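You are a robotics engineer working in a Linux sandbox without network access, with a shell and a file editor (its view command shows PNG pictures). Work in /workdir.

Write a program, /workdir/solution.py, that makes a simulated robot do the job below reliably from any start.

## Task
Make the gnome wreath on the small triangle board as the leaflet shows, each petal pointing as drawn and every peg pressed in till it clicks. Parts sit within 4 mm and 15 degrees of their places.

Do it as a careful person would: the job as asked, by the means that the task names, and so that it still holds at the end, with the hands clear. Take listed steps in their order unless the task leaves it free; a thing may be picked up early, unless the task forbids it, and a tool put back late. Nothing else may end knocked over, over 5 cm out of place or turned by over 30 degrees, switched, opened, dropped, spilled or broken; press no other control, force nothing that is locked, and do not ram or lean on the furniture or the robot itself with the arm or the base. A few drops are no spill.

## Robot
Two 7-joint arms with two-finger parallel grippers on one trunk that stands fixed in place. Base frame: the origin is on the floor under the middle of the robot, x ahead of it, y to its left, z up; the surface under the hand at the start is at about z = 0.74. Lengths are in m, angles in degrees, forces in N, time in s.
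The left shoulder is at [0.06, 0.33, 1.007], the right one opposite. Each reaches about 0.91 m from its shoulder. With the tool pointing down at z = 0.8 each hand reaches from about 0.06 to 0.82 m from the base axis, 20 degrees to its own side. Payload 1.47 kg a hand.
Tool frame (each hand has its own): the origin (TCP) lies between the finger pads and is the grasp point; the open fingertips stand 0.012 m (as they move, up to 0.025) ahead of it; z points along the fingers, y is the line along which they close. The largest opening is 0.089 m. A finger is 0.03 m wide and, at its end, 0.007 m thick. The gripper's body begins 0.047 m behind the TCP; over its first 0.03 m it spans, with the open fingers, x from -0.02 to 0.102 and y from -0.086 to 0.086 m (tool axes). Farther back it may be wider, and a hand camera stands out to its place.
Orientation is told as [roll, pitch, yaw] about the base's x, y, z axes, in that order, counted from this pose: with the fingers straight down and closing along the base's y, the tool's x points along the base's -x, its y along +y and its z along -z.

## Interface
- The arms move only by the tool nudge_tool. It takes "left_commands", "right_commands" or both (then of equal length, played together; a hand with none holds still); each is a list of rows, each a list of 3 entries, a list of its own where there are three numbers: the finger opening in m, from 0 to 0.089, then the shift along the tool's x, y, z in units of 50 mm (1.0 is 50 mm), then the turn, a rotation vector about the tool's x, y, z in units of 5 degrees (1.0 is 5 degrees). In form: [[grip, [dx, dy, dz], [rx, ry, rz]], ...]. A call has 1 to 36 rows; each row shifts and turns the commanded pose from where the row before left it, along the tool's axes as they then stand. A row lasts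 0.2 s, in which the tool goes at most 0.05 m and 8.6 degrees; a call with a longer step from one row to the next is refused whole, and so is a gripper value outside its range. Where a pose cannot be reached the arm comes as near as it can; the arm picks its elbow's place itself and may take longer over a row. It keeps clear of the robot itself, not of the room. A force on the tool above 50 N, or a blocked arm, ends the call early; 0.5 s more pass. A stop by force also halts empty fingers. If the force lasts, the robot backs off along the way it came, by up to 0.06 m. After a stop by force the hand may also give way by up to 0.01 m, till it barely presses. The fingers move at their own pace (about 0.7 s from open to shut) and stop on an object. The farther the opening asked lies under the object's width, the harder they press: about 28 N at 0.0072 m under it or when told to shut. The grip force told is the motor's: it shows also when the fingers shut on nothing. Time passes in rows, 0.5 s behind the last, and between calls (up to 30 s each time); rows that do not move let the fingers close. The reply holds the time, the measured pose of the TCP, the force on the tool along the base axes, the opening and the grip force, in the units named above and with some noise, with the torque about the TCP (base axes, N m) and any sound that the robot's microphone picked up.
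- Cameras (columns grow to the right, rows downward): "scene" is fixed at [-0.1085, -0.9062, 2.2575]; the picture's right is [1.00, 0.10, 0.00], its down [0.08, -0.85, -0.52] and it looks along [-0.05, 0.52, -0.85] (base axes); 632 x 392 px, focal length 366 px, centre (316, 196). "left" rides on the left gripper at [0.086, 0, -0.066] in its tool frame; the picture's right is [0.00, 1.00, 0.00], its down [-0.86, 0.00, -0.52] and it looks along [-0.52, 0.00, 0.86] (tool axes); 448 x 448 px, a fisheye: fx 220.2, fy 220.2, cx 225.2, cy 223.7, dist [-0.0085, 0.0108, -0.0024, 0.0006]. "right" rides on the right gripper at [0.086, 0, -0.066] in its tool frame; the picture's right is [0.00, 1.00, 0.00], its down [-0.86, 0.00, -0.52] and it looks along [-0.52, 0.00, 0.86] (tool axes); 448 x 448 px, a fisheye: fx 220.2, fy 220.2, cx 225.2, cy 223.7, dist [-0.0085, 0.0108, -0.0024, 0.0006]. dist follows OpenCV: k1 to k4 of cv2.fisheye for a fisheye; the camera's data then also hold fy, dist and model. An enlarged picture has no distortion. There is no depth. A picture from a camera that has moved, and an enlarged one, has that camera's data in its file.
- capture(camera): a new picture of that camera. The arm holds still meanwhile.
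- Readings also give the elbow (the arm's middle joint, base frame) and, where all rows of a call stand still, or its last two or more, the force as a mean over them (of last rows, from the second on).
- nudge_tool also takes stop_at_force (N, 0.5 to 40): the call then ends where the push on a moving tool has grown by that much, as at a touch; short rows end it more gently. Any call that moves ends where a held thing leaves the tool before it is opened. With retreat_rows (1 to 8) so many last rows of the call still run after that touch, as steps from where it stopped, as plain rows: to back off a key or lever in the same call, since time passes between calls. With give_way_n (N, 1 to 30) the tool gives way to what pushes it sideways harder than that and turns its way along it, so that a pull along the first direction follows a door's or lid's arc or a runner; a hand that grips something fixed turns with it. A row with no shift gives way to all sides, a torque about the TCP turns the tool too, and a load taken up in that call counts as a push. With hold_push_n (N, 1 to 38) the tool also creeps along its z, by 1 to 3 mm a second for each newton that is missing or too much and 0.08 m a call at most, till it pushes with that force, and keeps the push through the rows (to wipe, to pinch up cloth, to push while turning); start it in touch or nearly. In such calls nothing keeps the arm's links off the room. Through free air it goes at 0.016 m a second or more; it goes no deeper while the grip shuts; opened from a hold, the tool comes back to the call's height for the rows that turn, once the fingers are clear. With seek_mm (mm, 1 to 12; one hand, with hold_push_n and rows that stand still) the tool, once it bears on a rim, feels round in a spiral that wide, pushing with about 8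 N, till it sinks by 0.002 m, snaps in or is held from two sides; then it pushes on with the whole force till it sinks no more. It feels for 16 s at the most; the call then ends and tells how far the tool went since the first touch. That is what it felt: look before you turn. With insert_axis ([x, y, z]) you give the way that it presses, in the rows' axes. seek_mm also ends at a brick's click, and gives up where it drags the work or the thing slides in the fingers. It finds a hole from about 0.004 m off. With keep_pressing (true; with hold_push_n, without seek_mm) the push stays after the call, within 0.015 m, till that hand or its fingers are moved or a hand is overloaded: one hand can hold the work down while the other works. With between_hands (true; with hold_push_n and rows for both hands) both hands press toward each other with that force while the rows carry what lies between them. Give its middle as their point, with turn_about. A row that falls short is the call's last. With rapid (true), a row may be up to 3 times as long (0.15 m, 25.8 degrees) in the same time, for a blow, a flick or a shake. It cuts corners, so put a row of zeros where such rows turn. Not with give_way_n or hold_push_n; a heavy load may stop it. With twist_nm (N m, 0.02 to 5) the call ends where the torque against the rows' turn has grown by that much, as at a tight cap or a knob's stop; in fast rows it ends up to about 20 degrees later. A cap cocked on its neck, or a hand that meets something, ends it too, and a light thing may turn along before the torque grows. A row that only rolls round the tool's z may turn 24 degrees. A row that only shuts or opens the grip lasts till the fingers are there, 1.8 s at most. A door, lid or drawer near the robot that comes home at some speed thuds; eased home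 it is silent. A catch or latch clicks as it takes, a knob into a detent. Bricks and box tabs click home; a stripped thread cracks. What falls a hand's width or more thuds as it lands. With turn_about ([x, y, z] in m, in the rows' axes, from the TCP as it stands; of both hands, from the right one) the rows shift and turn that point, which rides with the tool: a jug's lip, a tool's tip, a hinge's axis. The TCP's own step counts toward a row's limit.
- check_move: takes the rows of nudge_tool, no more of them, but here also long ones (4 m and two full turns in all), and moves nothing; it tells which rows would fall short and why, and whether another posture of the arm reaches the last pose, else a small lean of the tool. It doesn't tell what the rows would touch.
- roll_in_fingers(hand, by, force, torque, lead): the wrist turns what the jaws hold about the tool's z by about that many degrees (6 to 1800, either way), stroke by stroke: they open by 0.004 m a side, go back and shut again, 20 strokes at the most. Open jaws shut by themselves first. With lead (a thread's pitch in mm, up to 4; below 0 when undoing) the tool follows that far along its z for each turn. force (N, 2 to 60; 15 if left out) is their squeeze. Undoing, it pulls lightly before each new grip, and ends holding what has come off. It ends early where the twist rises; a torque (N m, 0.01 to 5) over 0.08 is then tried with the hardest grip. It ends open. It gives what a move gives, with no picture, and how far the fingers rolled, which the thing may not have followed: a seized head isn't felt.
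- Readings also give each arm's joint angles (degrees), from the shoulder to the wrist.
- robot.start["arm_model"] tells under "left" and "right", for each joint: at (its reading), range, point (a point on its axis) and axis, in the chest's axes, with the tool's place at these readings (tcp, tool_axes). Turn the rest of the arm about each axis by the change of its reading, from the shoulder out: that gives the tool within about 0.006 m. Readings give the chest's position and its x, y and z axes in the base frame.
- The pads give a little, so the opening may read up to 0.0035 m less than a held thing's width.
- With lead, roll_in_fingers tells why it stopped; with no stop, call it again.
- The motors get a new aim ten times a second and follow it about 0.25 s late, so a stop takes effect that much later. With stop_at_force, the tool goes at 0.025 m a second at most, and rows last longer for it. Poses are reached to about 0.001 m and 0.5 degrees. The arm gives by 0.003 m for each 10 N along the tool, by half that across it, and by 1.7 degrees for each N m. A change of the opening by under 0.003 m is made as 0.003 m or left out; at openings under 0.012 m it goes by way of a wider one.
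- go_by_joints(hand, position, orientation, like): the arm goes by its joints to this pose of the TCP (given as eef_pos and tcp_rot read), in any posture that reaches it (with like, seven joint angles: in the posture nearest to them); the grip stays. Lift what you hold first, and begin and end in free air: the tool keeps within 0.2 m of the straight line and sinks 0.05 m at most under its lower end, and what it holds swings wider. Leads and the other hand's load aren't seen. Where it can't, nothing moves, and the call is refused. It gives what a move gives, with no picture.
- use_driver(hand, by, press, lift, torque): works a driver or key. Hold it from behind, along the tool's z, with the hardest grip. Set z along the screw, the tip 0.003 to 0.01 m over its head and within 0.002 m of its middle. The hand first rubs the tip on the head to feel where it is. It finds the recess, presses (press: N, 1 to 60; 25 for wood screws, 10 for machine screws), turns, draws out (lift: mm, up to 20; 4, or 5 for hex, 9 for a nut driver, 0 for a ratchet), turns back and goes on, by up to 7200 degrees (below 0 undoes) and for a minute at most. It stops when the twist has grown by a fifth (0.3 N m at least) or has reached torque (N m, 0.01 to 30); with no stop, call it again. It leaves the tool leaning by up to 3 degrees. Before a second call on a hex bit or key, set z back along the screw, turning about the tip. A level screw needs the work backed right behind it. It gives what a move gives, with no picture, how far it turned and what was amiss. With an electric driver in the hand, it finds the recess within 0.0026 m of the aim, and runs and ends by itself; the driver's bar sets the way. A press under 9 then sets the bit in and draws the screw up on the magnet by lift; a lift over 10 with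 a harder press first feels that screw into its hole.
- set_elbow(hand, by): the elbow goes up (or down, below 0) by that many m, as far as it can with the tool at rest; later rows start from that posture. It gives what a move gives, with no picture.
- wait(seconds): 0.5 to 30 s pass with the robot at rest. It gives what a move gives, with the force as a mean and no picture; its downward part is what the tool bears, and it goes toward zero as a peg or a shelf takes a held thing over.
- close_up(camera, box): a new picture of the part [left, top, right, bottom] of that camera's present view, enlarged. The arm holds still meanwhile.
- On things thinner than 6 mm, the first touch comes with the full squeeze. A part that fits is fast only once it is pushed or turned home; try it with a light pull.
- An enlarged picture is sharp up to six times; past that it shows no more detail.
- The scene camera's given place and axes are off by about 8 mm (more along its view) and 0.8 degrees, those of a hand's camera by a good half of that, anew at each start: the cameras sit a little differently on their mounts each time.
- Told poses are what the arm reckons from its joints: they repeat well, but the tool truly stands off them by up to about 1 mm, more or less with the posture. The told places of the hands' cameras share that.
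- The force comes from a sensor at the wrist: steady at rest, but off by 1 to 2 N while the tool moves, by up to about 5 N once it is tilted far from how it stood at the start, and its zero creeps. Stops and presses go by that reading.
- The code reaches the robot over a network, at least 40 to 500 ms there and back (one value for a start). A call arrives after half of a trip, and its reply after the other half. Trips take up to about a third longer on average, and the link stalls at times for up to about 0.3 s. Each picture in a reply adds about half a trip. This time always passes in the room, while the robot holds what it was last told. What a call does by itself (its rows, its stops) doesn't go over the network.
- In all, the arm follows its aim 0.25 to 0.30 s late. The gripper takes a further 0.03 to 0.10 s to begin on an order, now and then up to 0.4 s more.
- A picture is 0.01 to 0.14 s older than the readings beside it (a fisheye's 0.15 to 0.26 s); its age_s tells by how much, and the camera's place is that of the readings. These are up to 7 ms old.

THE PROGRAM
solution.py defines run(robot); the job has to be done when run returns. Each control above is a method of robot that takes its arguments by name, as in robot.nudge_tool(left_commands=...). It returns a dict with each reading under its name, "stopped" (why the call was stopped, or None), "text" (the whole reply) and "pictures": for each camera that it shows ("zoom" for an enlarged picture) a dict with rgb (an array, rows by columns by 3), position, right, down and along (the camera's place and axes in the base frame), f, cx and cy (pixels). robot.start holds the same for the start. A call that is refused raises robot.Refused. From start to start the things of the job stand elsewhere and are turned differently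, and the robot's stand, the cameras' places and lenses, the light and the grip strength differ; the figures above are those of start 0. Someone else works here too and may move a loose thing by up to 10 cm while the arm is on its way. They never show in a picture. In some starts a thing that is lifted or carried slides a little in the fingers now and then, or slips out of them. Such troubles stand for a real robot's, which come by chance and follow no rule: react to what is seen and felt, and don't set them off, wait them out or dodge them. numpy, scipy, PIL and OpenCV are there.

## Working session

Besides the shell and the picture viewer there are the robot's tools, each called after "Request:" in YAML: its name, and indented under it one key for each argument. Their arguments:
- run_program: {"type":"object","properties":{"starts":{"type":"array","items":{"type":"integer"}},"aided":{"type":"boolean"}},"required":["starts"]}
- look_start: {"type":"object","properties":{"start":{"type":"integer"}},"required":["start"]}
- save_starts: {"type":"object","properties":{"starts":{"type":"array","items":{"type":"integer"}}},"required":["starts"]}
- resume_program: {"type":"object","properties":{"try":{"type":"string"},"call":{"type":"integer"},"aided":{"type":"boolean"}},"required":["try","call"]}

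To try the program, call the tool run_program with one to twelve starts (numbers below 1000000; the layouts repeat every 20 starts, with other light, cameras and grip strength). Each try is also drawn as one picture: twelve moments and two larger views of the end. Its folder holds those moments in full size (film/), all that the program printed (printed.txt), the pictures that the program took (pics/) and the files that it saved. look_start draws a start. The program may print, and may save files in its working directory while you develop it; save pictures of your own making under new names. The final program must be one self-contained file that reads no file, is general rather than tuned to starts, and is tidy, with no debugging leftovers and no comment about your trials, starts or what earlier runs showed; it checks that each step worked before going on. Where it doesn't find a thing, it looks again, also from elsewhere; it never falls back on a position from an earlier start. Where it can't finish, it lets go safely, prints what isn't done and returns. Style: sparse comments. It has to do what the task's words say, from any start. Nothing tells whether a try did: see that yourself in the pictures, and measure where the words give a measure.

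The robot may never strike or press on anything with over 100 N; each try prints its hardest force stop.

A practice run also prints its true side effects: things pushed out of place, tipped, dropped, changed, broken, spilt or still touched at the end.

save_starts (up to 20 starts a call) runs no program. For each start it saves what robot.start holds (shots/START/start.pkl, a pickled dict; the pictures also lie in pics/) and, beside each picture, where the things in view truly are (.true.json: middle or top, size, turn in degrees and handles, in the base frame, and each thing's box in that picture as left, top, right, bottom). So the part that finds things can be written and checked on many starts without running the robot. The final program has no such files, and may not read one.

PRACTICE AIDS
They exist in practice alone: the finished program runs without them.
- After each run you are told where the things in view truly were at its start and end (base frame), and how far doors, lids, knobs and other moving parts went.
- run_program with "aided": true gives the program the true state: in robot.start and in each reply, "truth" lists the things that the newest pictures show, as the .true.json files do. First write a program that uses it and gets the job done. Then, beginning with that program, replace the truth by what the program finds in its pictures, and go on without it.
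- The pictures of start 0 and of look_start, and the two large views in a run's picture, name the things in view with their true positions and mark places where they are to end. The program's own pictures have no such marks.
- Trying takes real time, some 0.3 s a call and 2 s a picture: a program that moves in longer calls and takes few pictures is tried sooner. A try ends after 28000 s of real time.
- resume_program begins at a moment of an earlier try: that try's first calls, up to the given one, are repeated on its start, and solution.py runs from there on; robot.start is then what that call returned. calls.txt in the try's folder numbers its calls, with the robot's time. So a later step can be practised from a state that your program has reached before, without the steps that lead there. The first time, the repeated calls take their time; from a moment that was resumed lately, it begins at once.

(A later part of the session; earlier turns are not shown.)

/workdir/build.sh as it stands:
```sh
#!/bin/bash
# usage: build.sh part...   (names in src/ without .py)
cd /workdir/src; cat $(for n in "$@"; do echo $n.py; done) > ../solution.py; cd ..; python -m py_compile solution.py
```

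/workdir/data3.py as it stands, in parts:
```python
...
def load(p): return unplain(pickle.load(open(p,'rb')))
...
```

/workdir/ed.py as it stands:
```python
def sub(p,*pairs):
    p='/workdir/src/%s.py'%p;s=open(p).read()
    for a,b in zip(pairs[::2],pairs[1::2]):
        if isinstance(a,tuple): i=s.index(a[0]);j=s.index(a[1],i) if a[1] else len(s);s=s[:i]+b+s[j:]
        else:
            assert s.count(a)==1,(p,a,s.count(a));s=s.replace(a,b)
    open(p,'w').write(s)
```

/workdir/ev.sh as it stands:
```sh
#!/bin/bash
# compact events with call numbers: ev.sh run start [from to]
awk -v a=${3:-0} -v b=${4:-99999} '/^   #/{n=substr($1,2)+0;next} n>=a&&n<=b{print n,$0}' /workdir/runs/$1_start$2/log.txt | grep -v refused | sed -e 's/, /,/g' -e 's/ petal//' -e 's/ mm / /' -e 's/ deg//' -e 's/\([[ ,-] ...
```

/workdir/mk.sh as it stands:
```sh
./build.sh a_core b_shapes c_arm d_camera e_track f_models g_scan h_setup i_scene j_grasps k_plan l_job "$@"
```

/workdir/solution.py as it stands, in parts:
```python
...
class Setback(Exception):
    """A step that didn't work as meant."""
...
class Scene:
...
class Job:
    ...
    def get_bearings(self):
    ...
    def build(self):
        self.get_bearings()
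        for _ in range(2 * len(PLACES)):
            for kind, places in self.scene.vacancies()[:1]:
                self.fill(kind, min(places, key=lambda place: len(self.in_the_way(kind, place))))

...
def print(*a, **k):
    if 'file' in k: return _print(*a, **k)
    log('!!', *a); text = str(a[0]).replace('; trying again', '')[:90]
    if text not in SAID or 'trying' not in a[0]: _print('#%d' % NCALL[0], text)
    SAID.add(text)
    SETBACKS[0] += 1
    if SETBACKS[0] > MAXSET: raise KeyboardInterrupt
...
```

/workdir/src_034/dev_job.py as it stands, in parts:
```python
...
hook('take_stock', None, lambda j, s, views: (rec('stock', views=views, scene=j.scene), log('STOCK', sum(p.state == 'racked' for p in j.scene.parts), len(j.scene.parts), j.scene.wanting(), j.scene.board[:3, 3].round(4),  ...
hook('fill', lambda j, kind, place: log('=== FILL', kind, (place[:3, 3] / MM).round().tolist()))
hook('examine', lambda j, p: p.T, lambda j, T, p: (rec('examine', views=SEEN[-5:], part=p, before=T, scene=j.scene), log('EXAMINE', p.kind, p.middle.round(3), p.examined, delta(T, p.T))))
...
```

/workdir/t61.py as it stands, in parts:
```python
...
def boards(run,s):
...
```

```bash
cd /workdir; export OMP_NUM_THREADS=1 OPENBLAS_NUM_THREADS=1; cp -r src src_035
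python3 - <<'E'
import pickle,glob,numpy as np
print([round(float(np.linalg.norm((lambda b:b[0]-b[1])(pickle.load(open(f,'rb'))['boards'])[:3,3])*1000),1) for f in sorted(glob.glob('runs/015_start*/data.pkl'))])
from ed import sub
sub('l_job', """            views += upright
        self.scene = Scene(""", """            views += upright
        if np.linalg.norm((boards[0] - boards[1])[:3, 3]) > 0.01:
            raise Setback("the two hands don't see the board at one place")
        self.scene = Scene(""",
"""    def build(self):
        self.get_bearings()
""", """    def build(self):
        try:
            self.get_bearings()
        except Setback as setback:
            print(f'{setback}; trying again')
            self.get_bearings()
""",
"""        job.build()
    except Setback as setback:
        print(f'Giving up: {setback}.')""", """        job.build()
    except Exception as trouble:
        print(f'Giving up: {trouble}.')""")
E
./mk.sh; cp solution.py sol_036.py; python3 -c "
import importlib.util,time;t=time.time();s=importlib.util.spec_from_file_location('s','solution.py');m=importlib.util.module_from_spec(s);s.loader.exec_module(m);print('imports in %.1fs'%(time.time()-t),callable(m.run))"; grep -n "open(\|pickle\|truth\|import " solution.py; tail -45 solution.py
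```

```text
[1.1, 0.6, 0.7, 0.4, 0.3, 1.5, 1.2, 2.2, 0.8]
imports in 0.5s True
3:from collections import namedtuple
4:from contextlib import suppress
5:from functools import cached_property, lru_cache
6:from itertools import product
8:import cv2
9:import numpy as np
10:from scipy import ndimage
11:from scipy.optimize import least_squares
12:from scipy.sparse import coo_matrix
13:from scipy.sparse.csgraph import connected_components
14:from scipy.spatial import ConvexHull, cKDTree
15:from scipy.spatial.transform import Rotation
        self.failures, self.surveys, self.scene.strictness = [], 0, 1.0
        for _ in range(60):
            try:
                self.recover()
                self.mend()
                if self.scene.is_filled(place):
                    return
                self.advance(kind, place)
            except Setback as setback:
                print(f'{setback}; trying again')
        raise Setback(f'too many tries at a {kind}')

    def build(self):
        try:
            self.get_bearings()
        except Setback as setback:
            print(f'{setback}; trying again')
            self.get_bearings()
        for _ in range(2 * len(PLACES)):
            for kind, places in self.scene.vacancies()[:1]:
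                self.fill(kind, min(places, key=lambda place: len(self.in_the_way(kind, place))))

    def wind_up(self):
        """Puts down what is still held and takes the hands out of the way."""
        self.recover()
        for arm in self.hands:
            if arm.part:
                self.set_down(arm)
            self.make_way(arm)


def run(robot):
    job = Job(robot)
    try:
        job.build()
    except Exception as trouble:
        print(f'Giving up: {trouble}.')
    if job.scene:
        try:
            job.wind_up()
        except Setback as setback:
            print(f'The hands may not be clear: {setback}.')
    left = job.scene.vacancies() if job.scene else STEPS
    undone = ', '.join(f'{len(places)} x {kind}' for kind, places in left)
    print(f'Not pressed in: {undone}.' if undone else 'The wreath is done.')
```

Request:
run_program:
  starts: [80,83,86,89,91,93,94,95,97,99]

```text
start 80: the program ran to its end; ended at 2464 s after 1128 calls; force stops 0; side effects: none; picture: runs/036_start80/film.png
truly, at the start (base frame, m): white peg petal middle [0.343, -0.216, 0.768], turned -81.0 degrees; white peg petal middle [0.409, -0.3, 0.782], turned -90.0 degrees; white peg petal middle [0.463, -0.3, 0.782], turned -90.0 degrees; white peg petal middle [0.517, -0.3, 0.782], turned -90.0 degrees; white peg petal middle [0.571, -0.3, 0.782], turned -90.0 degrees; white peg petal middle [0.667, -0.236, 0.761], turned 121.0 degrees; white peg petal middle [0.382, -0.407, 0.782], turned -90.0 degrees; white peg petal middle [0.436, -0.407, 0.782], turned -90.0 degrees; white peg petal middle [0.49, -0.407, 0.782], turned -90.0 degrees; white peg petal middle [0.544, -0.407, 0.782], turned -90.0 degrees; white peg petal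 middle [0.598, -0.407, 0.782], turned -90.0 degrees; red peg petal middle [0.37, 0.37, 0.782], turned -90.0 degrees; red peg petal middle [0.43, 0.37, 0.782], turned -90.0 degrees; red peg petal middle [0.49, 0.37, 0.782], turned -90.0 degrees; red peg petal middle [0.55, 0.37, 0.782], turned -90.0 degrees; red peg petal middle [0.665, 0.361, 0.761], turned -66.0 degrees
truly, at the end (base frame, m): white peg petal middle [0.491, -0.186, 0.781], turned -91.0 degrees; white peg petal middle [0.447, -0.174, 0.781], turned -91.0 degrees; white peg petal middle [0.403, -0.161, 0.781], turned -90.0 degrees; white peg petal middle [0.58, -0.161, 0.781], turned -90.0 degrees; white peg petal middle [0.513, -0.134, 0.781], turned -90.0 degrees; white peg petal middle [0.535, -0.174, 0.781], turned -90.0 degrees; white peg petal middle [0.438, -0.081, 0.781], turned -90.0 degrees; white peg petal middle [0.545, -0.081, 0.781], turned -90.0 degrees; white peg petal middle [0.425, -0.121, 0.781], turned -90.0 degrees; white peg petal middle [0.469, -0.134, 0.781], turned -91.0 degrees; white peg petal middle [0.557, -0.121, 0.781], turned -91.0 degrees; red peg petal middle [0.446, 0.07, 0.781], turned -91.0 degrees; red peg petal middle [0.469, 0.11, 0.781], turned -91.0 degrees; red peg petal middle [0.54, 0.07, 0.781], turned -93.0 degrees; red peg petal middle [0.491, 0.07, 0.781], turned -89.0 degrees; red peg petal middle [0.515, 0.11, 0.781], turned -90.0 degrees
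the white petal slipped out; trying again
the white petal slipped out; trying again
the white petal slipped out; trying again
the right hand didn't get where it was sent; trying again
the white petal slipped out; trying again
the white petal slipped out; trying again
the red petal slipped out; trying again
The wreath is done.

start 83: the program ran to its end; ended at 1514 s after 767 calls; force stops 0; side effects: none; picture: runs/036_start83/film.png
truly, at the start (base frame, m): white peg petal middle [0.355, -0.25, 0.782], turned -90.0 degrees; white peg petal middle [0.409, -0.25, 0.782], turned -90.0 degrees; white peg petal middle [0.463, -0.25, 0.782], turned -90.0 degrees; white peg petal middle [0.517, -0.25, 0.782], turned -90.0 degrees; white peg petal middle [0.571, -0.25, 0.782], turned -90.0 degrees; white peg petal middle [0.654, -0.354, 0.748], turned 108.0 degrees; white peg petal middle [0.382, -0.357, 0.782], turned -90.0 degrees; white peg petal middle [0.436, -0.357, 0.782], turned -90.0 degrees; white peg petal middle [0.49, -0.357, 0.782], turned -90.0 degrees; white peg petal middle [0.544, -0.357, 0.782], turned -90.0 degrees; white peg petal middle [0.549, -0.142, 0.766], turned 149.0 degrees; red peg petal middle [0.37, 0.42, 0.782], turned -90.0 degrees; red peg petal middle [0.43, 0.42, 0.782], turned -90.0 degrees; red peg petal middle [0.49, 0.42, 0.782], turned -90.0 degrees; red peg petal middle [0.55, 0.42, 0.782], turned -90.0 degrees; red peg petal middle [0.664, 0.443, 0.749], turned -155.0 degrees
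truly, at the end (base frame, m): white peg petal middle [0.546, -0.033, 0.781], turned -89.0 degrees; white peg petal middle [0.514, -0.087, 0.781], turned -89.0 degrees; white peg petal middle [0.469, -0.087, 0.781], turned -90.0 degrees; white peg petal middle [0.493, -0.139, 0.781], turned -90.0 degrees; white peg petal middle [0.537, -0.126, 0.781], turned -90.0 degrees; white peg petal middle [0.448, -0.128, 0.781], turned -90.0 degrees; white peg petal middle [0.437, -0.035, 0.781], turned -89.0 degrees; white peg petal middle [0.426, -0.075, 0.781], turned -89.0 degrees; white peg petal middle [0.558, -0.073, 0.781], turned -90.0 degrees; white peg petal middle [0.58, -0.113, 0.781], turned -90.0 degrees; white peg petal middle [0.404, -0.115, 0.781], turned -90.0 degrees; red peg petal middle [0.538, 0.117, 0.781], turned -93.0 degrees; red peg petal middle [0.513, 0.157, 0.781], turned -90.0 degrees; red peg petal middle [0.464, 0.156, 0.781], turned -87.0 degrees; red peg petal middle [0.491, 0.117, 0.781], turned -91.0 degrees; red peg petal middle [0.444, 0.116, 0.781], turned -90.0 degrees
The wreath is done.

start 86: the program ran to its end; ended at 1972 s after 1003 calls; force stops 0; side effects: none; picture: runs/036_start86/film.png
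truly, at the start (base frame, m): white peg petal middle [0.355, -0.35, 0.782], turned -90.0 degrees; white peg petal middle [0.409, -0.35, 0.782], turned -90.0 degrees; white peg petal middle [0.463, -0.35, 0.782], turned -90.0 degrees; white peg petal middle [0.517, -0.35, 0.782], turned -90.0 degrees; white peg petal middle [0.529, -0.261, 0.768], turned 13.0 degrees; white peg petal middle [0.625, -0.35, 0.782], turned -90.0 degrees; white peg petal middle [0.382, -0.457, 0.782], turned -90.0 degrees; white peg petal middle [0.436, -0.457, 0.782], turned -90.0 degrees; white peg petal middle [0.49, -0.457, 0.782], turned -90.0 degrees; white peg petal middle [0.544, -0.457, 0.782], turned -90.0 degrees; white peg petal middle [0.66, -0.449, 0.761], turned 171.0 degrees; red peg petal middle [0.37, 0.32, 0.782], turned -90.0 degrees; red peg petal middle [0.43, 0.32, 0.782], turned -90.0 degrees; red peg petal middle [0.49, 0.32, 0.782], turned -90.0 degrees; red peg petal middle [0.55, 0.32, 0.782], turned -90.0 degrees; red peg petal middle [0.709, 0.285, 0.744], turned -130.0 degrees
truly, at the end (base frame, m): white peg petal middle [0.546, -0.134, 0.781], turned -89.0 degrees; white peg petal middle [0.491, -0.239, 0.781], turned -91.0 degrees; white peg petal middle [0.403, -0.214, 0.781], turned -91.0 degrees; white peg petal middle [0.468, -0.187, 0.781], turned -91.0 degrees; white peg petal middle [0.448, -0.227, 0.781], turned -88.0 degrees; white peg petal middle [0.536, -0.227, 0.781], turned -90.0 degrees; white peg petal middle [0.438, -0.134, 0.781], turned -89.0 degrees; white peg petal middle [0.513, -0.187, 0.781], turned -90.0 degrees; white peg petal middle [0.557, -0.174, 0.781], turned -90.0 degrees; white peg petal middle [0.425, -0.174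, 0.781], turned -90.0 degrees; white peg petal middle [0.58, -0.214, 0.781], turned -90.0 degrees; red peg petal middle [0.446, 0.017, 0.781], turned -92.0 degrees; red peg petal middle [0.491, 0.017, 0.781], turned -90.0 degrees; red peg petal middle [0.468, 0.057, 0.781], turned -90.0 degrees; red peg petal middle [0.54, 0.017, 0.781], turned -94.0 degrees; red peg petal middle [0.514, 0.057, 0.781], turned -90.0 degrees
the white petal slipped out; trying again
the white petal slipped out; trying again
the white petal slipped out; trying again
the white petal slipped out; trying again
The wreath is done.

start 89: the program ran to its end; ended at 1805 s after 820 calls; force stops 0; side effects: none; picture: runs/036_start89/film.png
truly, at the start (base frame, m): white peg petal middle [0.255, -0.35, 0.782], turned -90.0 degrees; white peg petal middle [0.307, -0.257, 0.768], turned -171.0 degrees; white peg petal middle [0.363, -0.35, 0.782], turned -90.0 degrees; white peg petal middle [0.417, -0.35, 0.782], turned -90.0 degrees; white peg petal middle [0.471, -0.35, 0.782], turned -90.0 degrees; white peg petal middle [0.525, -0.35, 0.782], turned -90.0 degrees; white peg petal middle [0.282, -0.457, 0.782], turned -90.0 degrees; white peg petal middle [0.336, -0.457, 0.782], turned -90.0 degrees; white peg petal middle [0.39, -0.457, 0.782], turned -90.0 degrees; white peg petal middle [0.444, -0.457, 0.782], turned -90.0 degrees; white peg petal middle [0.575, -0.451, 0.757], turned -81.0 degrees; red peg petal middle [0.281, 0.375, 0.768], turned -58.0 degrees; red peg petal middle [0.33, 0.32, 0.782], turned -90.0 degrees; red peg petal middle [0.39, 0.32, 0.782], turned -90.0 degrees; red peg petal middle [0.448, 0.33, 0.781], turned 98.0 degrees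; red peg petal middle [0.52, 0.36, 0.768], turned 179.0 degrees
truly, at the end (base frame, m): white peg petal middle [0.337, -0.133, 0.781], turned -89.0 degrees; white peg petal middle [0.391, -0.238, 0.781], turned -91.0 degrees; white peg petal middle [0.37, -0.186, 0.781], turned -89.0 degrees; white peg petal middle [0.436, -0.225, 0.781], turned -89.0 degrees; white peg petal middle [0.348, -0.226, 0.781], turned -89.0 degrees; white peg petal middle [0.48, -0.212, 0.781], turned -89.0 degrees; white peg petal middle [0.445, -0.132, 0.781], turned -89.0 degrees; white peg petal middle [0.326, -0.173, 0.781], turned -89.0 degrees; white peg petal middle [0.458, -0.172, 0.781], turned -89.0 degrees; white peg petal middle [0.414, -0.186, 0.781], turned -89.0 degrees; white peg petal middle [0.304, -0.214, 0.781], turned -89.0 degrees; red peg petal middle [0.343, 0.017, 0.781], turned -88.0 degrees; red peg petal middle [0.439, 0.018, 0.781], turned -94.0 degrees; red peg petal middle [0.367, 0.058, 0.781], turned -90.0 degrees; red peg petal middle [0.389, 0.018, 0.781], turned -88.0 degrees; red peg petal middle [0.408, 0.058, 0.781], turned -82.0 degrees
the white petal slipped out; trying again
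The wreath is done.

start 91: the program ran to its end; ended at 1622 s after 794 calls; force stops 0; side effects: none; picture: runs/036_start91/film.png
truly, at the start (base frame, m): white peg petal middle [0.355, -0.35, 0.782], turned -90.0 degrees; white peg petal middle [0.409, -0.35, 0.782], turned -90.0 degrees; white peg petal middle [0.53, -0.261, 0.768], turned 13.0 degrees; white peg petal middle [0.517, -0.35, 0.782], turned -90.0 degrees; white peg petal middle [0.571, -0.35, 0.782], turned -90.0 degrees; white peg petal middle [0.696, -0.314, 0.759], turned -67.0 degrees; white peg petal middle [0.382, -0.457, 0.782], turned -90.0 degrees; white peg petal middle [0.436, -0.457, 0.782], turned -90.0 degrees; white peg petal middle [0.49, -0.457, 0.782], turned -90.0 degrees; white peg petal middle [0.544, -0.457, 0.782], turned -90.0 degrees; white peg petal middle [0.653, -0.455, 0.761], turned -143.0 degrees; red peg petal middle [0.37, 0.32, 0.782], turned -90.0 degrees; red peg petal middle [0.43, 0.32, 0.782], turned -90.0 degrees; red peg petal middle [0.49, 0.32, 0.782], turned -90.0 degrees; red peg petal middle [0.55, 0.32, 0.782], turned -90.0 degrees; red peg petal middle [0.658, 0.315, 0.749], turned 125.0 degrees
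truly, at the end (base frame, m): white peg petal middle [0.437, -0.132, 0.781], turned -90.0 degrees; white peg petal middle [0.557, -0.172, 0.781], turned -90.0 degrees; white peg petal middle [0.447, -0.225, 0.781], turned -90.0 degrees; white peg petal middle [0.579, -0.212, 0.781], turned -91.0 degrees; white peg petal middle [0.513, -0.185, 0.781], turned -90.0 degrees; white peg petal middle [0.491, -0.237, 0.781], turned -91.0 degrees; white peg petal middle [0.545, -0.132, 0.781], turned -90.0 degrees; white peg petal middle [0.425, -0.172, 0.781], turned -90.0 degrees; white peg petal middle [0.403, -0.212, 0.781], turned -90.0 degrees; white peg petal middle [0.47, -0.185, 0.781], turned -90.0 degrees; white peg petal middle [0.535, -0.225, 0.781], turned -90.0 degrees; red peg petal middle [0.539, 0.019, 0.781], turned -93.0 degrees; red peg petal middle [0.493, 0.019, 0.781], turned -92.0 degrees; red peg petal middle [0.469, 0.059, 0.781], turned -91.0 degrees; red peg petal middle [0.515, 0.059, 0.781], turned -90.0 degrees; red peg petal middle [0.447, 0.019, 0.781], turned -93.0 degrees
nudge_tool was refused (row 1 steps farther than a row can; nothing moved); trying again
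The wreath is done.

start 93: the program ran to its end; ended at 2087 s after 1040 calls; force stops 0; side effects: none; picture: runs/036_start93/film.png
truly, at the start (base frame, m): white peg petal middle [0.305, -0.2, 0.782], turned -90.0 degrees; white peg petal middle [0.359, -0.2, 0.782], turned -90.0 degrees; white peg petal middle [0.413, -0.2, 0.782], turned -90.0 degrees; white peg petal middle [0.621, -0.299, 0.761], turned -135.0 degrees; white peg petal middle [0.521, -0.2, 0.782], turned -90.0 degrees; white peg petal middle [0.634, -0.188, 0.761], turned 172.0 degrees; white peg petal middle [0.332, -0.307, 0.782], turned -90.0 degrees; white peg petal middle [0.386, -0.307, 0.782], turned -90.0 degrees; white peg petal middle [0.372, -0.112, 0.768], turned 175.0 degrees; white peg petal middle [0.494, -0.307, 0.782], turned -90.0 degrees; white peg petal middle [0.548, -0.307, 0.782], turned -90.0 degrees; red peg petal middle [0.276, 0.464, 0.759], turned 113.0 degrees; red peg petal middle [0.38, 0.47, 0.782], turned -90.0 degrees; red peg petal middle [0.44, 0.47, 0.782], turned -90.0 degrees; red peg petal middle [0.5, 0.47, 0.782], turned -90.0 degrees; red peg petal middle [0.614, 0.445, 0.754], turned 123.0 degrees
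truly, at the end (base frame, m): white peg petal middle [0.495, 0.017, 0.781], turned -89.0 degrees; white peg petal middle [0.507, -0.023, 0.781], turned -89.0 degrees; white peg petal middle [0.419, -0.037, 0.781], turned -90.0 degrees; white peg petal middle [0.463, -0.036, 0.781], turned -89.0 degrees; white peg petal middle [0.397, -0.077, 0.781], turned -89.0 degrees; white peg petal middle [0.442, -0.089, 0.781], turned -89.0 degrees; white peg petal middle [0.387, 0.016, 0.781], turned -89.0 degrees; white peg petal middle [0.375, -0.024, 0.781], turned -89.0 degrees; white peg petal middle [0.484, -0.076, 0.781], turned -91.0 degrees; white peg petal middle [0.529, -0.063, 0.781], turned -89.0 degrees; white peg petal middle [0.353, -0.065, 0.781], turned -90.0 degrees; red peg petal middle [0.415, 0.207, 0.781], turned -89.0 degrees; red peg petal middle [0.395, 0.166, 0.781], turned -92.0 degrees; red peg petal middle [0.438, 0.167, 0.781], turned -88.0 degrees; red peg petal middle [0.488, 0.167, 0.781], turned -95.0 degrees; red peg petal middle [0.461, 0.207, 0.781], turned -89.0 degrees
the white petal slipped out; trying again
the white petal slipped out; trying again
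the red petal didn't find its hole; trying again
The wreath is done.

start 94: the program ran to its end; ended at 1538 s after 770 calls; force stops 0; side effects: none; picture: runs/036_start94/film.png
truly, at the start (base frame, m): white peg petal middle [0.255, -0.35, 0.782], turned -90.0 degrees; white peg petal middle [0.309, -0.35, 0.782], turned -90.0 degrees; white peg petal middle [0.363, -0.35, 0.782], turned -90.0 degrees; white peg petal middle [0.417, -0.35, 0.782], turned -90.0 degrees; white peg petal middle [0.471, -0.35, 0.782], turned -90.0 degrees; white peg petal middle [0.567, -0.353, 0.76], turned 75.0 degrees; white peg petal middle [0.282, -0.457, 0.782], turned -90.0 degrees; white peg petal middle [0.336, -0.457, 0.782], turned -90.0 degrees; white peg petal middle [0.39, -0.457, 0.782], turned -90.0 degrees; white peg petal middle [0.444, -0.457, 0.782], turned -90.0 degrees; white peg petal middle [0.58, -0.444, 0.757], turned -114.0 degrees; red peg petal middle [0.27, 0.32, 0.782], turned -90.0 degrees; red peg petal middle [0.33, 0.32, 0.782], turned -90.0 degrees; red peg petal middle [0.39, 0.32, 0.782], turned -90.0 degrees; red peg petal middle [0.45, 0.32, 0.782], turned -90.0 degrees; red peg petal middle [0.594, 0.267, 0.757], turned 108.0 degrees
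truly, at the end (base frame, m): white peg petal middle [0.338, -0.134, 0.781], turned -90.0 degrees; white peg petal middle [0.458, -0.173, 0.781], turned -90.0 degrees; white peg petal middle [0.415, -0.186, 0.781], turned -89.0 degrees; white peg petal middle [0.48, -0.213, 0.781], turned -90.0 degrees; white peg petal middle [0.349, -0.227, 0.781], turned -90.0 degrees; white peg petal middle [0.437, -0.226, 0.781], turned -90.0 degrees; white peg petal middle [0.447, -0.133, 0.781], turned -89.0 degrees; white peg petal middle [0.327, -0.174, 0.781], turned -90.0 degrees; white peg petal middle [0.37, -0.187, 0.781], turned -91.0 degrees; white peg petal middle [0.304, -0.214, 0.781], turned -90.0 degrees; white peg petal middle [0.392, -0.238, 0.781], turned -91.0 degrees; red peg petal middle [0.347, 0.017, 0.781], turned -91.0 degrees; red peg petal middle [0.439, 0.017, 0.781], turned -91.0 degrees; red peg petal middle [0.391, 0.017, 0.781], turned -88.0 degrees; red peg petal middle [0.369, 0.057, 0.781], turned -90.0 degrees; red peg petal middle [0.415, 0.057, 0.781], turned -90.0 degrees
the fingers didn't close on the white petal as meant; trying again
The wreath is done.

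start 95: the program ran to its end; ended at 1795 s after 835 calls; force stops 0; side effects: none; picture: runs/036_start95/film.png
truly, at the start (base frame, m): white peg petal middle [0.305, -0.25, 0.782], turned -90.0 degrees; white peg petal middle [0.359, -0.25, 0.782], turned -90.0 degrees; white peg petal middle [0.358, -0.152, 0.768], turned -165.0 degrees; white peg petal middle [0.438, -0.221, 0.773], turned -103.0 degrees; white peg petal middle [0.516, -0.168, 0.768], turned 0.0 degrees; white peg petal middle [0.618, -0.278, 0.759], turned 57.0 degrees; white peg petal middle [0.261, -0.33, 0.763], turned -143.0 degrees; white peg petal middle [0.386, -0.357, 0.782], turned -90.0 degrees; white peg petal middle [0.44, -0.357, 0.782], turned -90.0 degrees; white peg petal middle [0.505, -0.273, 0.768], turned 32.0 degrees; white peg petal middle [0.548, -0.357, 0.782], turned -90.0 degrees; red peg petal middle [0.32, 0.42, 0.782], turned -90.0 degrees; red peg petal middle [0.38, 0.42, 0.782], turned -90.0 degrees; red peg petal middle [0.44, 0.42, 0.782], turned -90.0 degrees; red peg petal middle [0.5, 0.42, 0.782], turned -90.0 degrees; red peg petal middle [0.565, 0.444, 0.768], turned 119.0 degrees
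truly, at the end (base frame, m): white peg petal middle [0.495, -0.029, 0.781], turned -91.0 degrees; white peg petal middle [0.507, -0.069, 0.781], turned -91.0 degrees; white peg petal middle [0.485, -0.122, 0.781], turned -90.0 degrees; white peg petal middle [0.529, -0.11, 0.781], turned -91.0 degrees; white peg petal middle [0.44, -0.134, 0.781], turned -91.0 degrees; white peg petal middle [0.419, -0.082, 0.781], turned -90.0 degrees; white peg petal middle [0.387, -0.029, 0.781], turned -91.0 degrees; white peg petal middle [0.375, -0.069, 0.781], turned -91.0 degrees; white peg petal middle [0.397, -0.122, 0.781], turned -90.0 degrees; white peg petal middle [0.353, -0.108, 0.781], turned -91.0 degrees; white peg petal middle [0.463, -0.082, 0.781], turned -91.0 degrees; red peg petal middle [0.398, 0.122, 0.781], turned -93.0 degrees; red peg petal middle [0.488, 0.121, 0.781], turned -90.0 degrees; red peg petal middle [0.466, 0.161, 0.781], turned -91.0 degrees; red peg petal middle [0.42, 0.162, 0.781], turned -91.0 degrees; red peg petal middle [0.44, 0.121, 0.781], turned -88.0 degrees
The wreath is done.

start 97: the program ran to its end; ended at 1850 s after 889 calls; force stops 0; side effects: none; picture: runs/036_start97/film.png
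truly, at the start (base frame, m): white peg petal middle [0.291, -0.175, 0.768], turned -95.0 degrees; white peg petal middle [0.359, -0.25, 0.782], turned -90.0 degrees; white peg petal middle [0.413, -0.25, 0.782], turned -90.0 degrees; white peg petal middle [0.467, -0.25, 0.782], turned -90.0 degrees; white peg petal middle [0.576, -0.232, 0.77], turned 2.0 degrees; white peg petal middle [0.517, -0.165, 0.768], turned 16.0 degrees; white peg petal middle [0.396, -0.157, 0.768], turned 176.0 degrees; white peg petal middle [0.386, -0.357, 0.782], turned -90.0 degrees; white peg petal middle [0.44, -0.357, 0.782], turned -90.0 degrees; white peg petal middle [0.494, -0.357, 0.782], turned -90.0 degrees; white peg petal middle [0.623, -0.32, 0.761], turned 167.0 degrees; red peg petal middle [0.295, 0.497, 0.761], turned 121.0 degrees; red peg petal middle [0.38, 0.42, 0.782], turned -90.0 degrees; red peg petal middle [0.44, 0.42, 0.782], turned -90.0 degrees; red peg petal middle [0.5, 0.42, 0.782], turned -90.0 degrees; red peg petal middle [0.597, 0.412, 0.749], turned 102.0 degrees
truly, at the end (base frame, m): white peg petal middle [0.4, -0.123, 0.781], turned -89.0 degrees; white peg petal middle [0.497, -0.029, 0.781], turned -90.0 degrees; white peg petal middle [0.466, -0.082, 0.781], turned -89.0 degrees; white peg petal middle [0.422, -0.083, 0.781], turned -89.0 degrees; white peg petal middle [0.488, -0.122, 0.781], turned -89.0 degrees; white peg petal middle [0.356, -0.111, 0.781], turned -90.0 degrees; white peg petal middle [0.535, -0.109, 0.781], turned -85.0 degrees; white peg petal middle [0.389, -0.03, 0.781], turned -90.0 degrees; white peg petal middle [0.51, -0.069, 0.781], turned -89.0 degrees; white peg petal middle [0.377, -0.07, 0.781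], turned -90.0 degrees; white peg petal middle [0.444, -0.135, 0.781], turned -90.0 degrees; red peg petal middle [0.464, 0.161, 0.781], turned -89.0 degrees; red peg petal middle [0.396, 0.12, 0.781], turned -90.0 degrees; red peg petal middle [0.488, 0.121, 0.781], turned -90.0 degrees; red peg petal middle [0.443, 0.121, 0.781], turned -92.0 degrees; red peg petal middle [0.418, 0.161, 0.781], turned -90.0 degrees
the left hand met something on its way in; trying again
The wreath is done.

start 99: the program ran to its end; ended at 1811 s after 940 calls; force stops 0; side effects: none; picture: runs/036_start99/film.png
truly, at the start (base frame, m): white peg petal middle [0.445, -0.259, 0.768], turned -178.0 degrees; white peg petal middle [0.459, -0.35, 0.782], turned -90.0 degrees; white peg petal middle [0.513, -0.35, 0.782], turned -90.0 degrees; white peg petal middle [0.567, -0.35, 0.782], turned -90.0 degrees; white peg petal middle [0.628, -0.251, 0.768], turned -167.0 degrees; white peg petal middle [0.716, -0.368, 0.76], turned 66.0 degrees; white peg petal middle [0.432, -0.457, 0.782], turned -90.0 degrees; white peg petal middle [0.486, -0.457, 0.782], turned -90.0 degrees; white peg petal middle [0.54, -0.457, 0.782], turned -90.0 degrees; white peg petal middle [0.594, -0.457, 0.782], turned -90.0 degrees; white peg petal middle [0.648, -0.457, 0.782], turned -90.0 degrees; red peg petal middle [0.42, 0.32, 0.782], turned -90.0 degrees; red peg petal middle [0.48, 0.32, 0.782], turned -90.0 degrees; red peg petal middle [0.54, 0.32, 0.782], turned -90.0 degrees; red peg petal middle [0.6, 0.32, 0.782], turned -90.0 degrees; red peg petal middle [0.674, 0.305, 0.771], turned 166.0 degrees
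truly, at the end (base frame, m): white peg petal middle [0.588, -0.224, 0.781], turned -88.0 degrees; white peg petal middle [0.499, -0.224, 0.781], turned -90.0 degrees; white peg petal middle [0.631, -0.211, 0.781], turned -90.0 degrees; white peg petal middle [0.565, -0.184, 0.781], turned -90.0 degrees; white peg petal middle [0.543, -0.236, 0.781], turned -90.0 degrees; white peg petal middle [0.596, -0.131, 0.781], turned -91.0 degrees; white peg petal middle [0.489, -0.131, 0.781], turned -90.0 degrees; white peg petal middle [0.455, -0.212, 0.781], turned -90.0 degrees; white peg petal middle [0.609, -0.171, 0.781], turned -90.0 degrees; white peg petal middle [0.521, -0.184, 0.781], turned -89.0 degrees; white peg petal middle [0.477, -0.172, 0.781], turned -90.0 degrees; red peg petal middle [0.565, 0.06, 0.781], turned -91.0 degrees; red peg petal middle [0.519, 0.059, 0.781], turned -90.0 degrees; red peg petal middle [0.542, 0.019, 0.781], turned -90.0 degrees; red peg petal middle [0.591, 0.02, 0.781], turned -95.0 degrees; red peg petal middle [0.498, 0.019, 0.781], turned -93.0 degrees
the white petal slipped out; trying again
the fingers didn't close on the white petal as meant; trying again
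the white petal slipped out; trying again
The wreath is done.
```

```bash
cd /workdir
ls runs/036_start89 runs/036_start89/film; python3 -c "
from PIL import Image
print(Image.open('runs/036_start89/film.png').size)"
```

```text
runs/036_start89:
calls.txt
film
film.png
pics
printed.txt
solution.py

runs/036_start89/film:
00_0s.png
01_54s.png
02_97s.png
03_161s.png
04_299s.png
05_412s.png
06_628s.png
07_823s.png
08_1022s.png
09_1263s.png
10_1478s.png
11_1805s.png
(1280, 1000)
```

View /workdir/runs/036_start89/film.png

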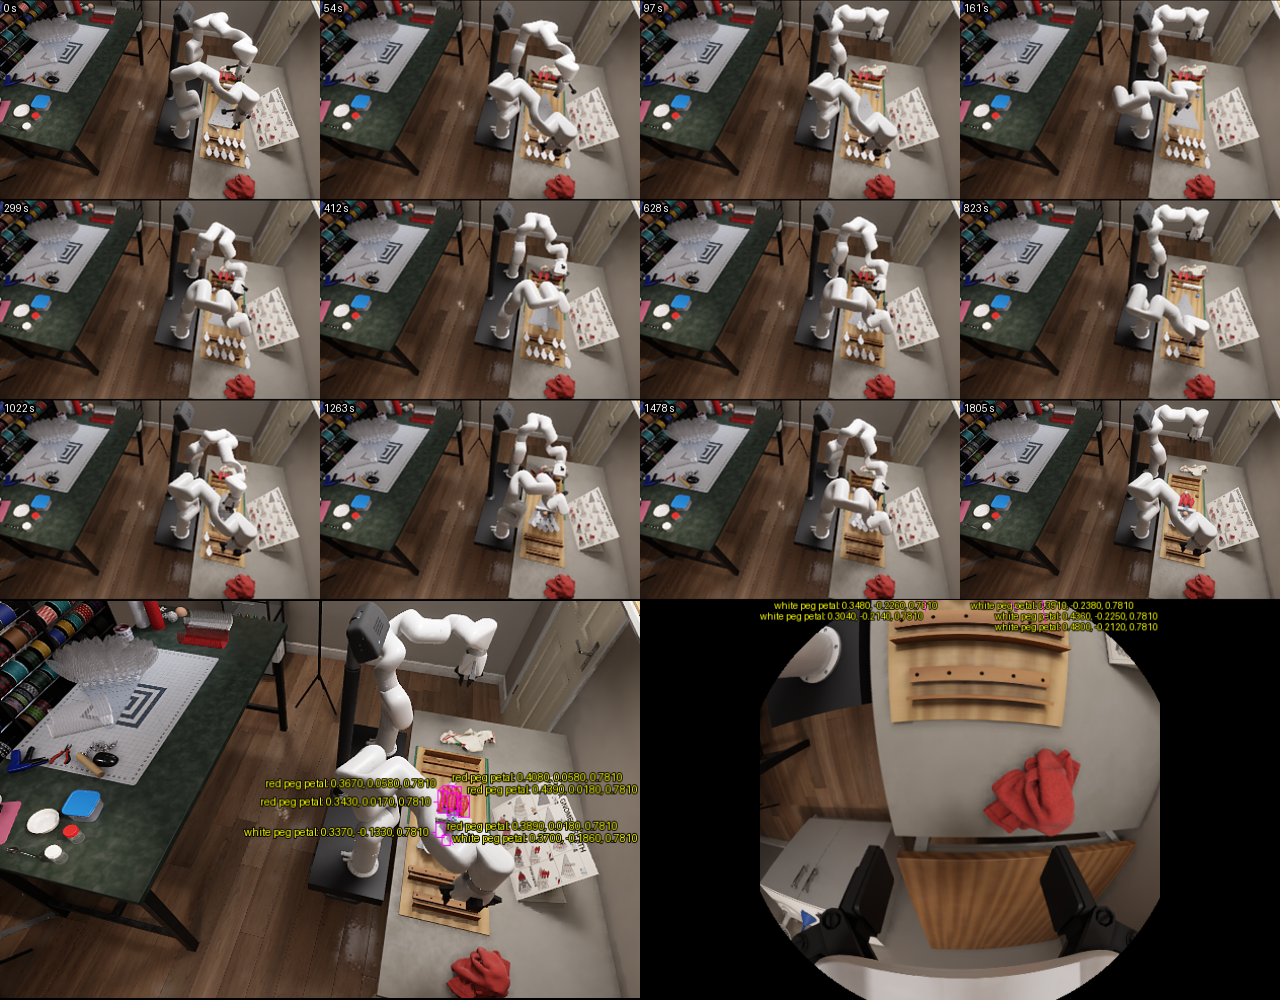

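```bash
cd /workdir; for s in 92 85 82 87 81; do echo "-- $s"; ./ev.sh 035 $s | awk '/FILL red/{p=1} /FILL pompom/{p=0} p' | grep -v "LAST\|BOARD\|EXAMINE\|LOOKFOR" | sed -e 's/goal.*//' -e 's/\[[ .0-9-]*\] \(left\|right\)/\1/' -e 's/^[0-9]* //' | tr '\n' ';' | sed 's/=== FILL/\n/g' | cut -c1-330; echo; done
```

```text
-- 92

 red [23,75,];PICK red loose left p2 w17/34 at[-4,0,11] z[-.4,,.9] t3;INS .75 w13.1 [.9,-.1,-.5] [0,0,0];HO left p1 w8/25 at[48,10,33] z[-.2,1,-.1] t44 44;INS .73 w4.0 [-.4,.5,-.8] [0,1,0];HO right p0 w17/34 at[-5,0,6] z[,,-1] t50 50;INS .67 w12.8 [-.2,.3,-.1] [0,0,0];PRESS left t0 ;
 red [-23,75,];PICK red racked left p0 w17/34 at[-5,0,6] z[,,-1] t0;INS .72 w15.1 [1.7,.1,-] [0,-2,0];PRESS left t1 ;
 red [,35,];PICK red racked left p0 w25/42 at[2,0,6] z[,,-1] t0;INS .73 w20.3 [1.3,-,.3] [0,-2,0];PRESS left t2 ;TAMP red;
 red [46,35,];PICK red racked left p0 w25/42 at[2,0,6] z[,,-1] t0;INS .72 w20.3 [-2.4,.1,.4] [0,-4,0];PRESS left t3 ;TAMP red;
 red [-46,35,];PICK red racked left p0 w25/42 at[2,0,6] z[,,-1] t0;INS .72 w20.9 [1.4,.2,.5] [0,-3,0];PRESS left t3 ;TAMP red;

-- 85

 red [23,75,];PICK red racked left p0 w17/34 at[-5,0,6] z[,,-1] t0;INS .61 w12.1 [-.1,2.1,-3.1] [-8,32,-11];HO left p1 w8/25 at[48,10,33] z[-.2,1,-.1] t51 51;INS .72 w4.0 [-1.1,-.5,-2.4] [0,-6,1];HO right p0 w17/34 at[-5,0,6] z[,,-1] t44 44;!! the red slipped out;PICK red loose left p2 w17/34 at[-4,0,11] z[-.4,,.9] t9;INS .72 w1
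 red [-23,75,];PICK red loose left p2 w17/34 at[-4,0,11] z[-.4,,.9] t5;INS .70 w13.3 [.3,-,-.3] [0,-1,0];HO left p1 w8/25 at[48,10,33] z[-.2,1,-.1] t44 44;INS .69 w4.0 [-.4,.5,-.9] [0,1,0];HO right p0 w17/34 at[-5,0,6] z[,,-1] t43 43;INS .57 w12.7 [-.9,.3,-.3] [0,0,0];PRESS left t0 ;
 red [,35,];PICK red racked left p0 w25/42 at[2,0,6] z[,,-1] t0;INS .71 w20.1 [-.3,.2,-.4] [0,-1,0];PRESS left t1 ;TAMP red;
 red [46,35,];PICK red racked left p0 w25/42 at[2,0,6] z[,,-1] t0;INS .73 w20.1 [.2,.2,-.3] [0,-1,0];PRESS left t0 ;TAMP red;
 red [-46,35,];PICK red racked left p0 w25/42 at[2,0,6] z[,,-1] t0;INS .75 w20.1 [1.5,.2,.3] [0,-3,0];PRESS left t2 ;TAMP red;

-- 82

 red [23,75,];PICK red loose left p1 w8/25 at[0,0,-2] z[,,1] t16;INS .62 w4.6 [.4,.3,-1.8] [5,0,10];HO left p0 w17/34 at[-5,0,6] z[,,-1] t91 91;INS .61 w12.9 [1.1,-,-.5] [0,3,0];PRESS right t3 ;
 red [-23,75,];PICK red racked left p0 w17/34 at[-5,0,6] z[,,-1] t0;INS .70 w15.2 [1.8,.3,-.6] [0,-1,0];PRESS left t0 ;
 red [,35,];PICK red racked left p0 w25/42 at[2,0,6] z[,,-1] t0;INS .72 w20.1 [1.4,.2,-.1] [0,-2,0];PRESS left t1 ;TAMP red;
 red [46,35,];PICK red racked left p0 w25/42 at[2,0,6] z[,,-1] t0;INS .71 w20.9 [.6,.1,.5] [0,-3,0];PRESS left t3 ;TAMP red;
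 red [-46,35,];PICK red loose left p1 w8/25 at[58,8,38] z[-.2,1,-.1] t9 skew 16;INS .66 w3.4 [-.3,-.1,-4.8] [0,5,0];HO left p0 w25/42 at[2,0,6] z[,,-1] t51 51;INS .70 w19.4 [-1.1,-.1,.6] [0,0,0];PRESS right t0 ;TAMP red;

-- 87

 red [23,75,];PICK red racked left p0 w17/34 at[-5,0,6] z[,,-1] t0;INS .74 w14.9 [1.6,.3,.4] [0,0,0];PRESS left t0 ;
 red [-23,75,];PICK red racked left p0 w17/34 at[-5,0,6] z[,,-1] t0;INS .71 w14.9 [1.3,-,.8] [0,-2,0];PRESS left t2 ;
 red [,35,];PICK red racked left p0 w25/42 at[2,0,6] z[,,-1] t0;INS .70 w20.4 [1.3,.2,1.5] [0,-3,0];PRESS left t2 ;TAMP red;
 red [46,35,];PICK red racked left p0 w25/42 at[2,0,6] z[,,-1] t0;INS .71 w20.8 [.7,.2,1.4] [0,-3,0];PRESS left t3 ;TAMP red;
 red [-46,35,];PICK red loose left p0 w25/42 at[2,0,6] z[,,-1] t37 skew 16;INS .46 w17.2 [1.6,2.7,3.3] [-9,3,0];PRESS left t9 ;!! the red didn't find its hole;INS .59 w21.6 [-4.5,5.6,-2.3] [-18,-12,3];PRESS left t28 ;

-- 81

 red [23,75,];PICK red racked left p0 w17/34 at[-5,0,6] z[,,-1] t0;INS .75 w14.8 [.7,.3,-.3] [0,-4,0];PRESS left t3 ;
 red [-23,75,];PICK red racked left p0 w17/34 at[-5,0,6] z[,,-1] t0;INS .72 w14.8 [-.1,-.1,.1] [0,-5,0];PRESS left t4 ;
 red [,35,];PICK red racked left p0 w25/42 at[2,0,6] z[,,-1] t0;INS .70 w19.9 [.4,.1,.1] [0,-4,0];PRESS left t3 ;TAMP red;
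 red [46,35,];PICK red racked left p0 w25/42 at[2,0,6] z[,,-1] t0;INS .74 w20.3 [1,.2,.1] [0,-3,0];PRESS left t2 ;TAMP red;
 red [-46,35,];PICK red racked left p0 w25/42 at[2,0,6] z[,,-1] t0;INS .73 w20.3 [.8,.2,.1] [0,-3,0];PRESS left t2 ;TAMP red;
```

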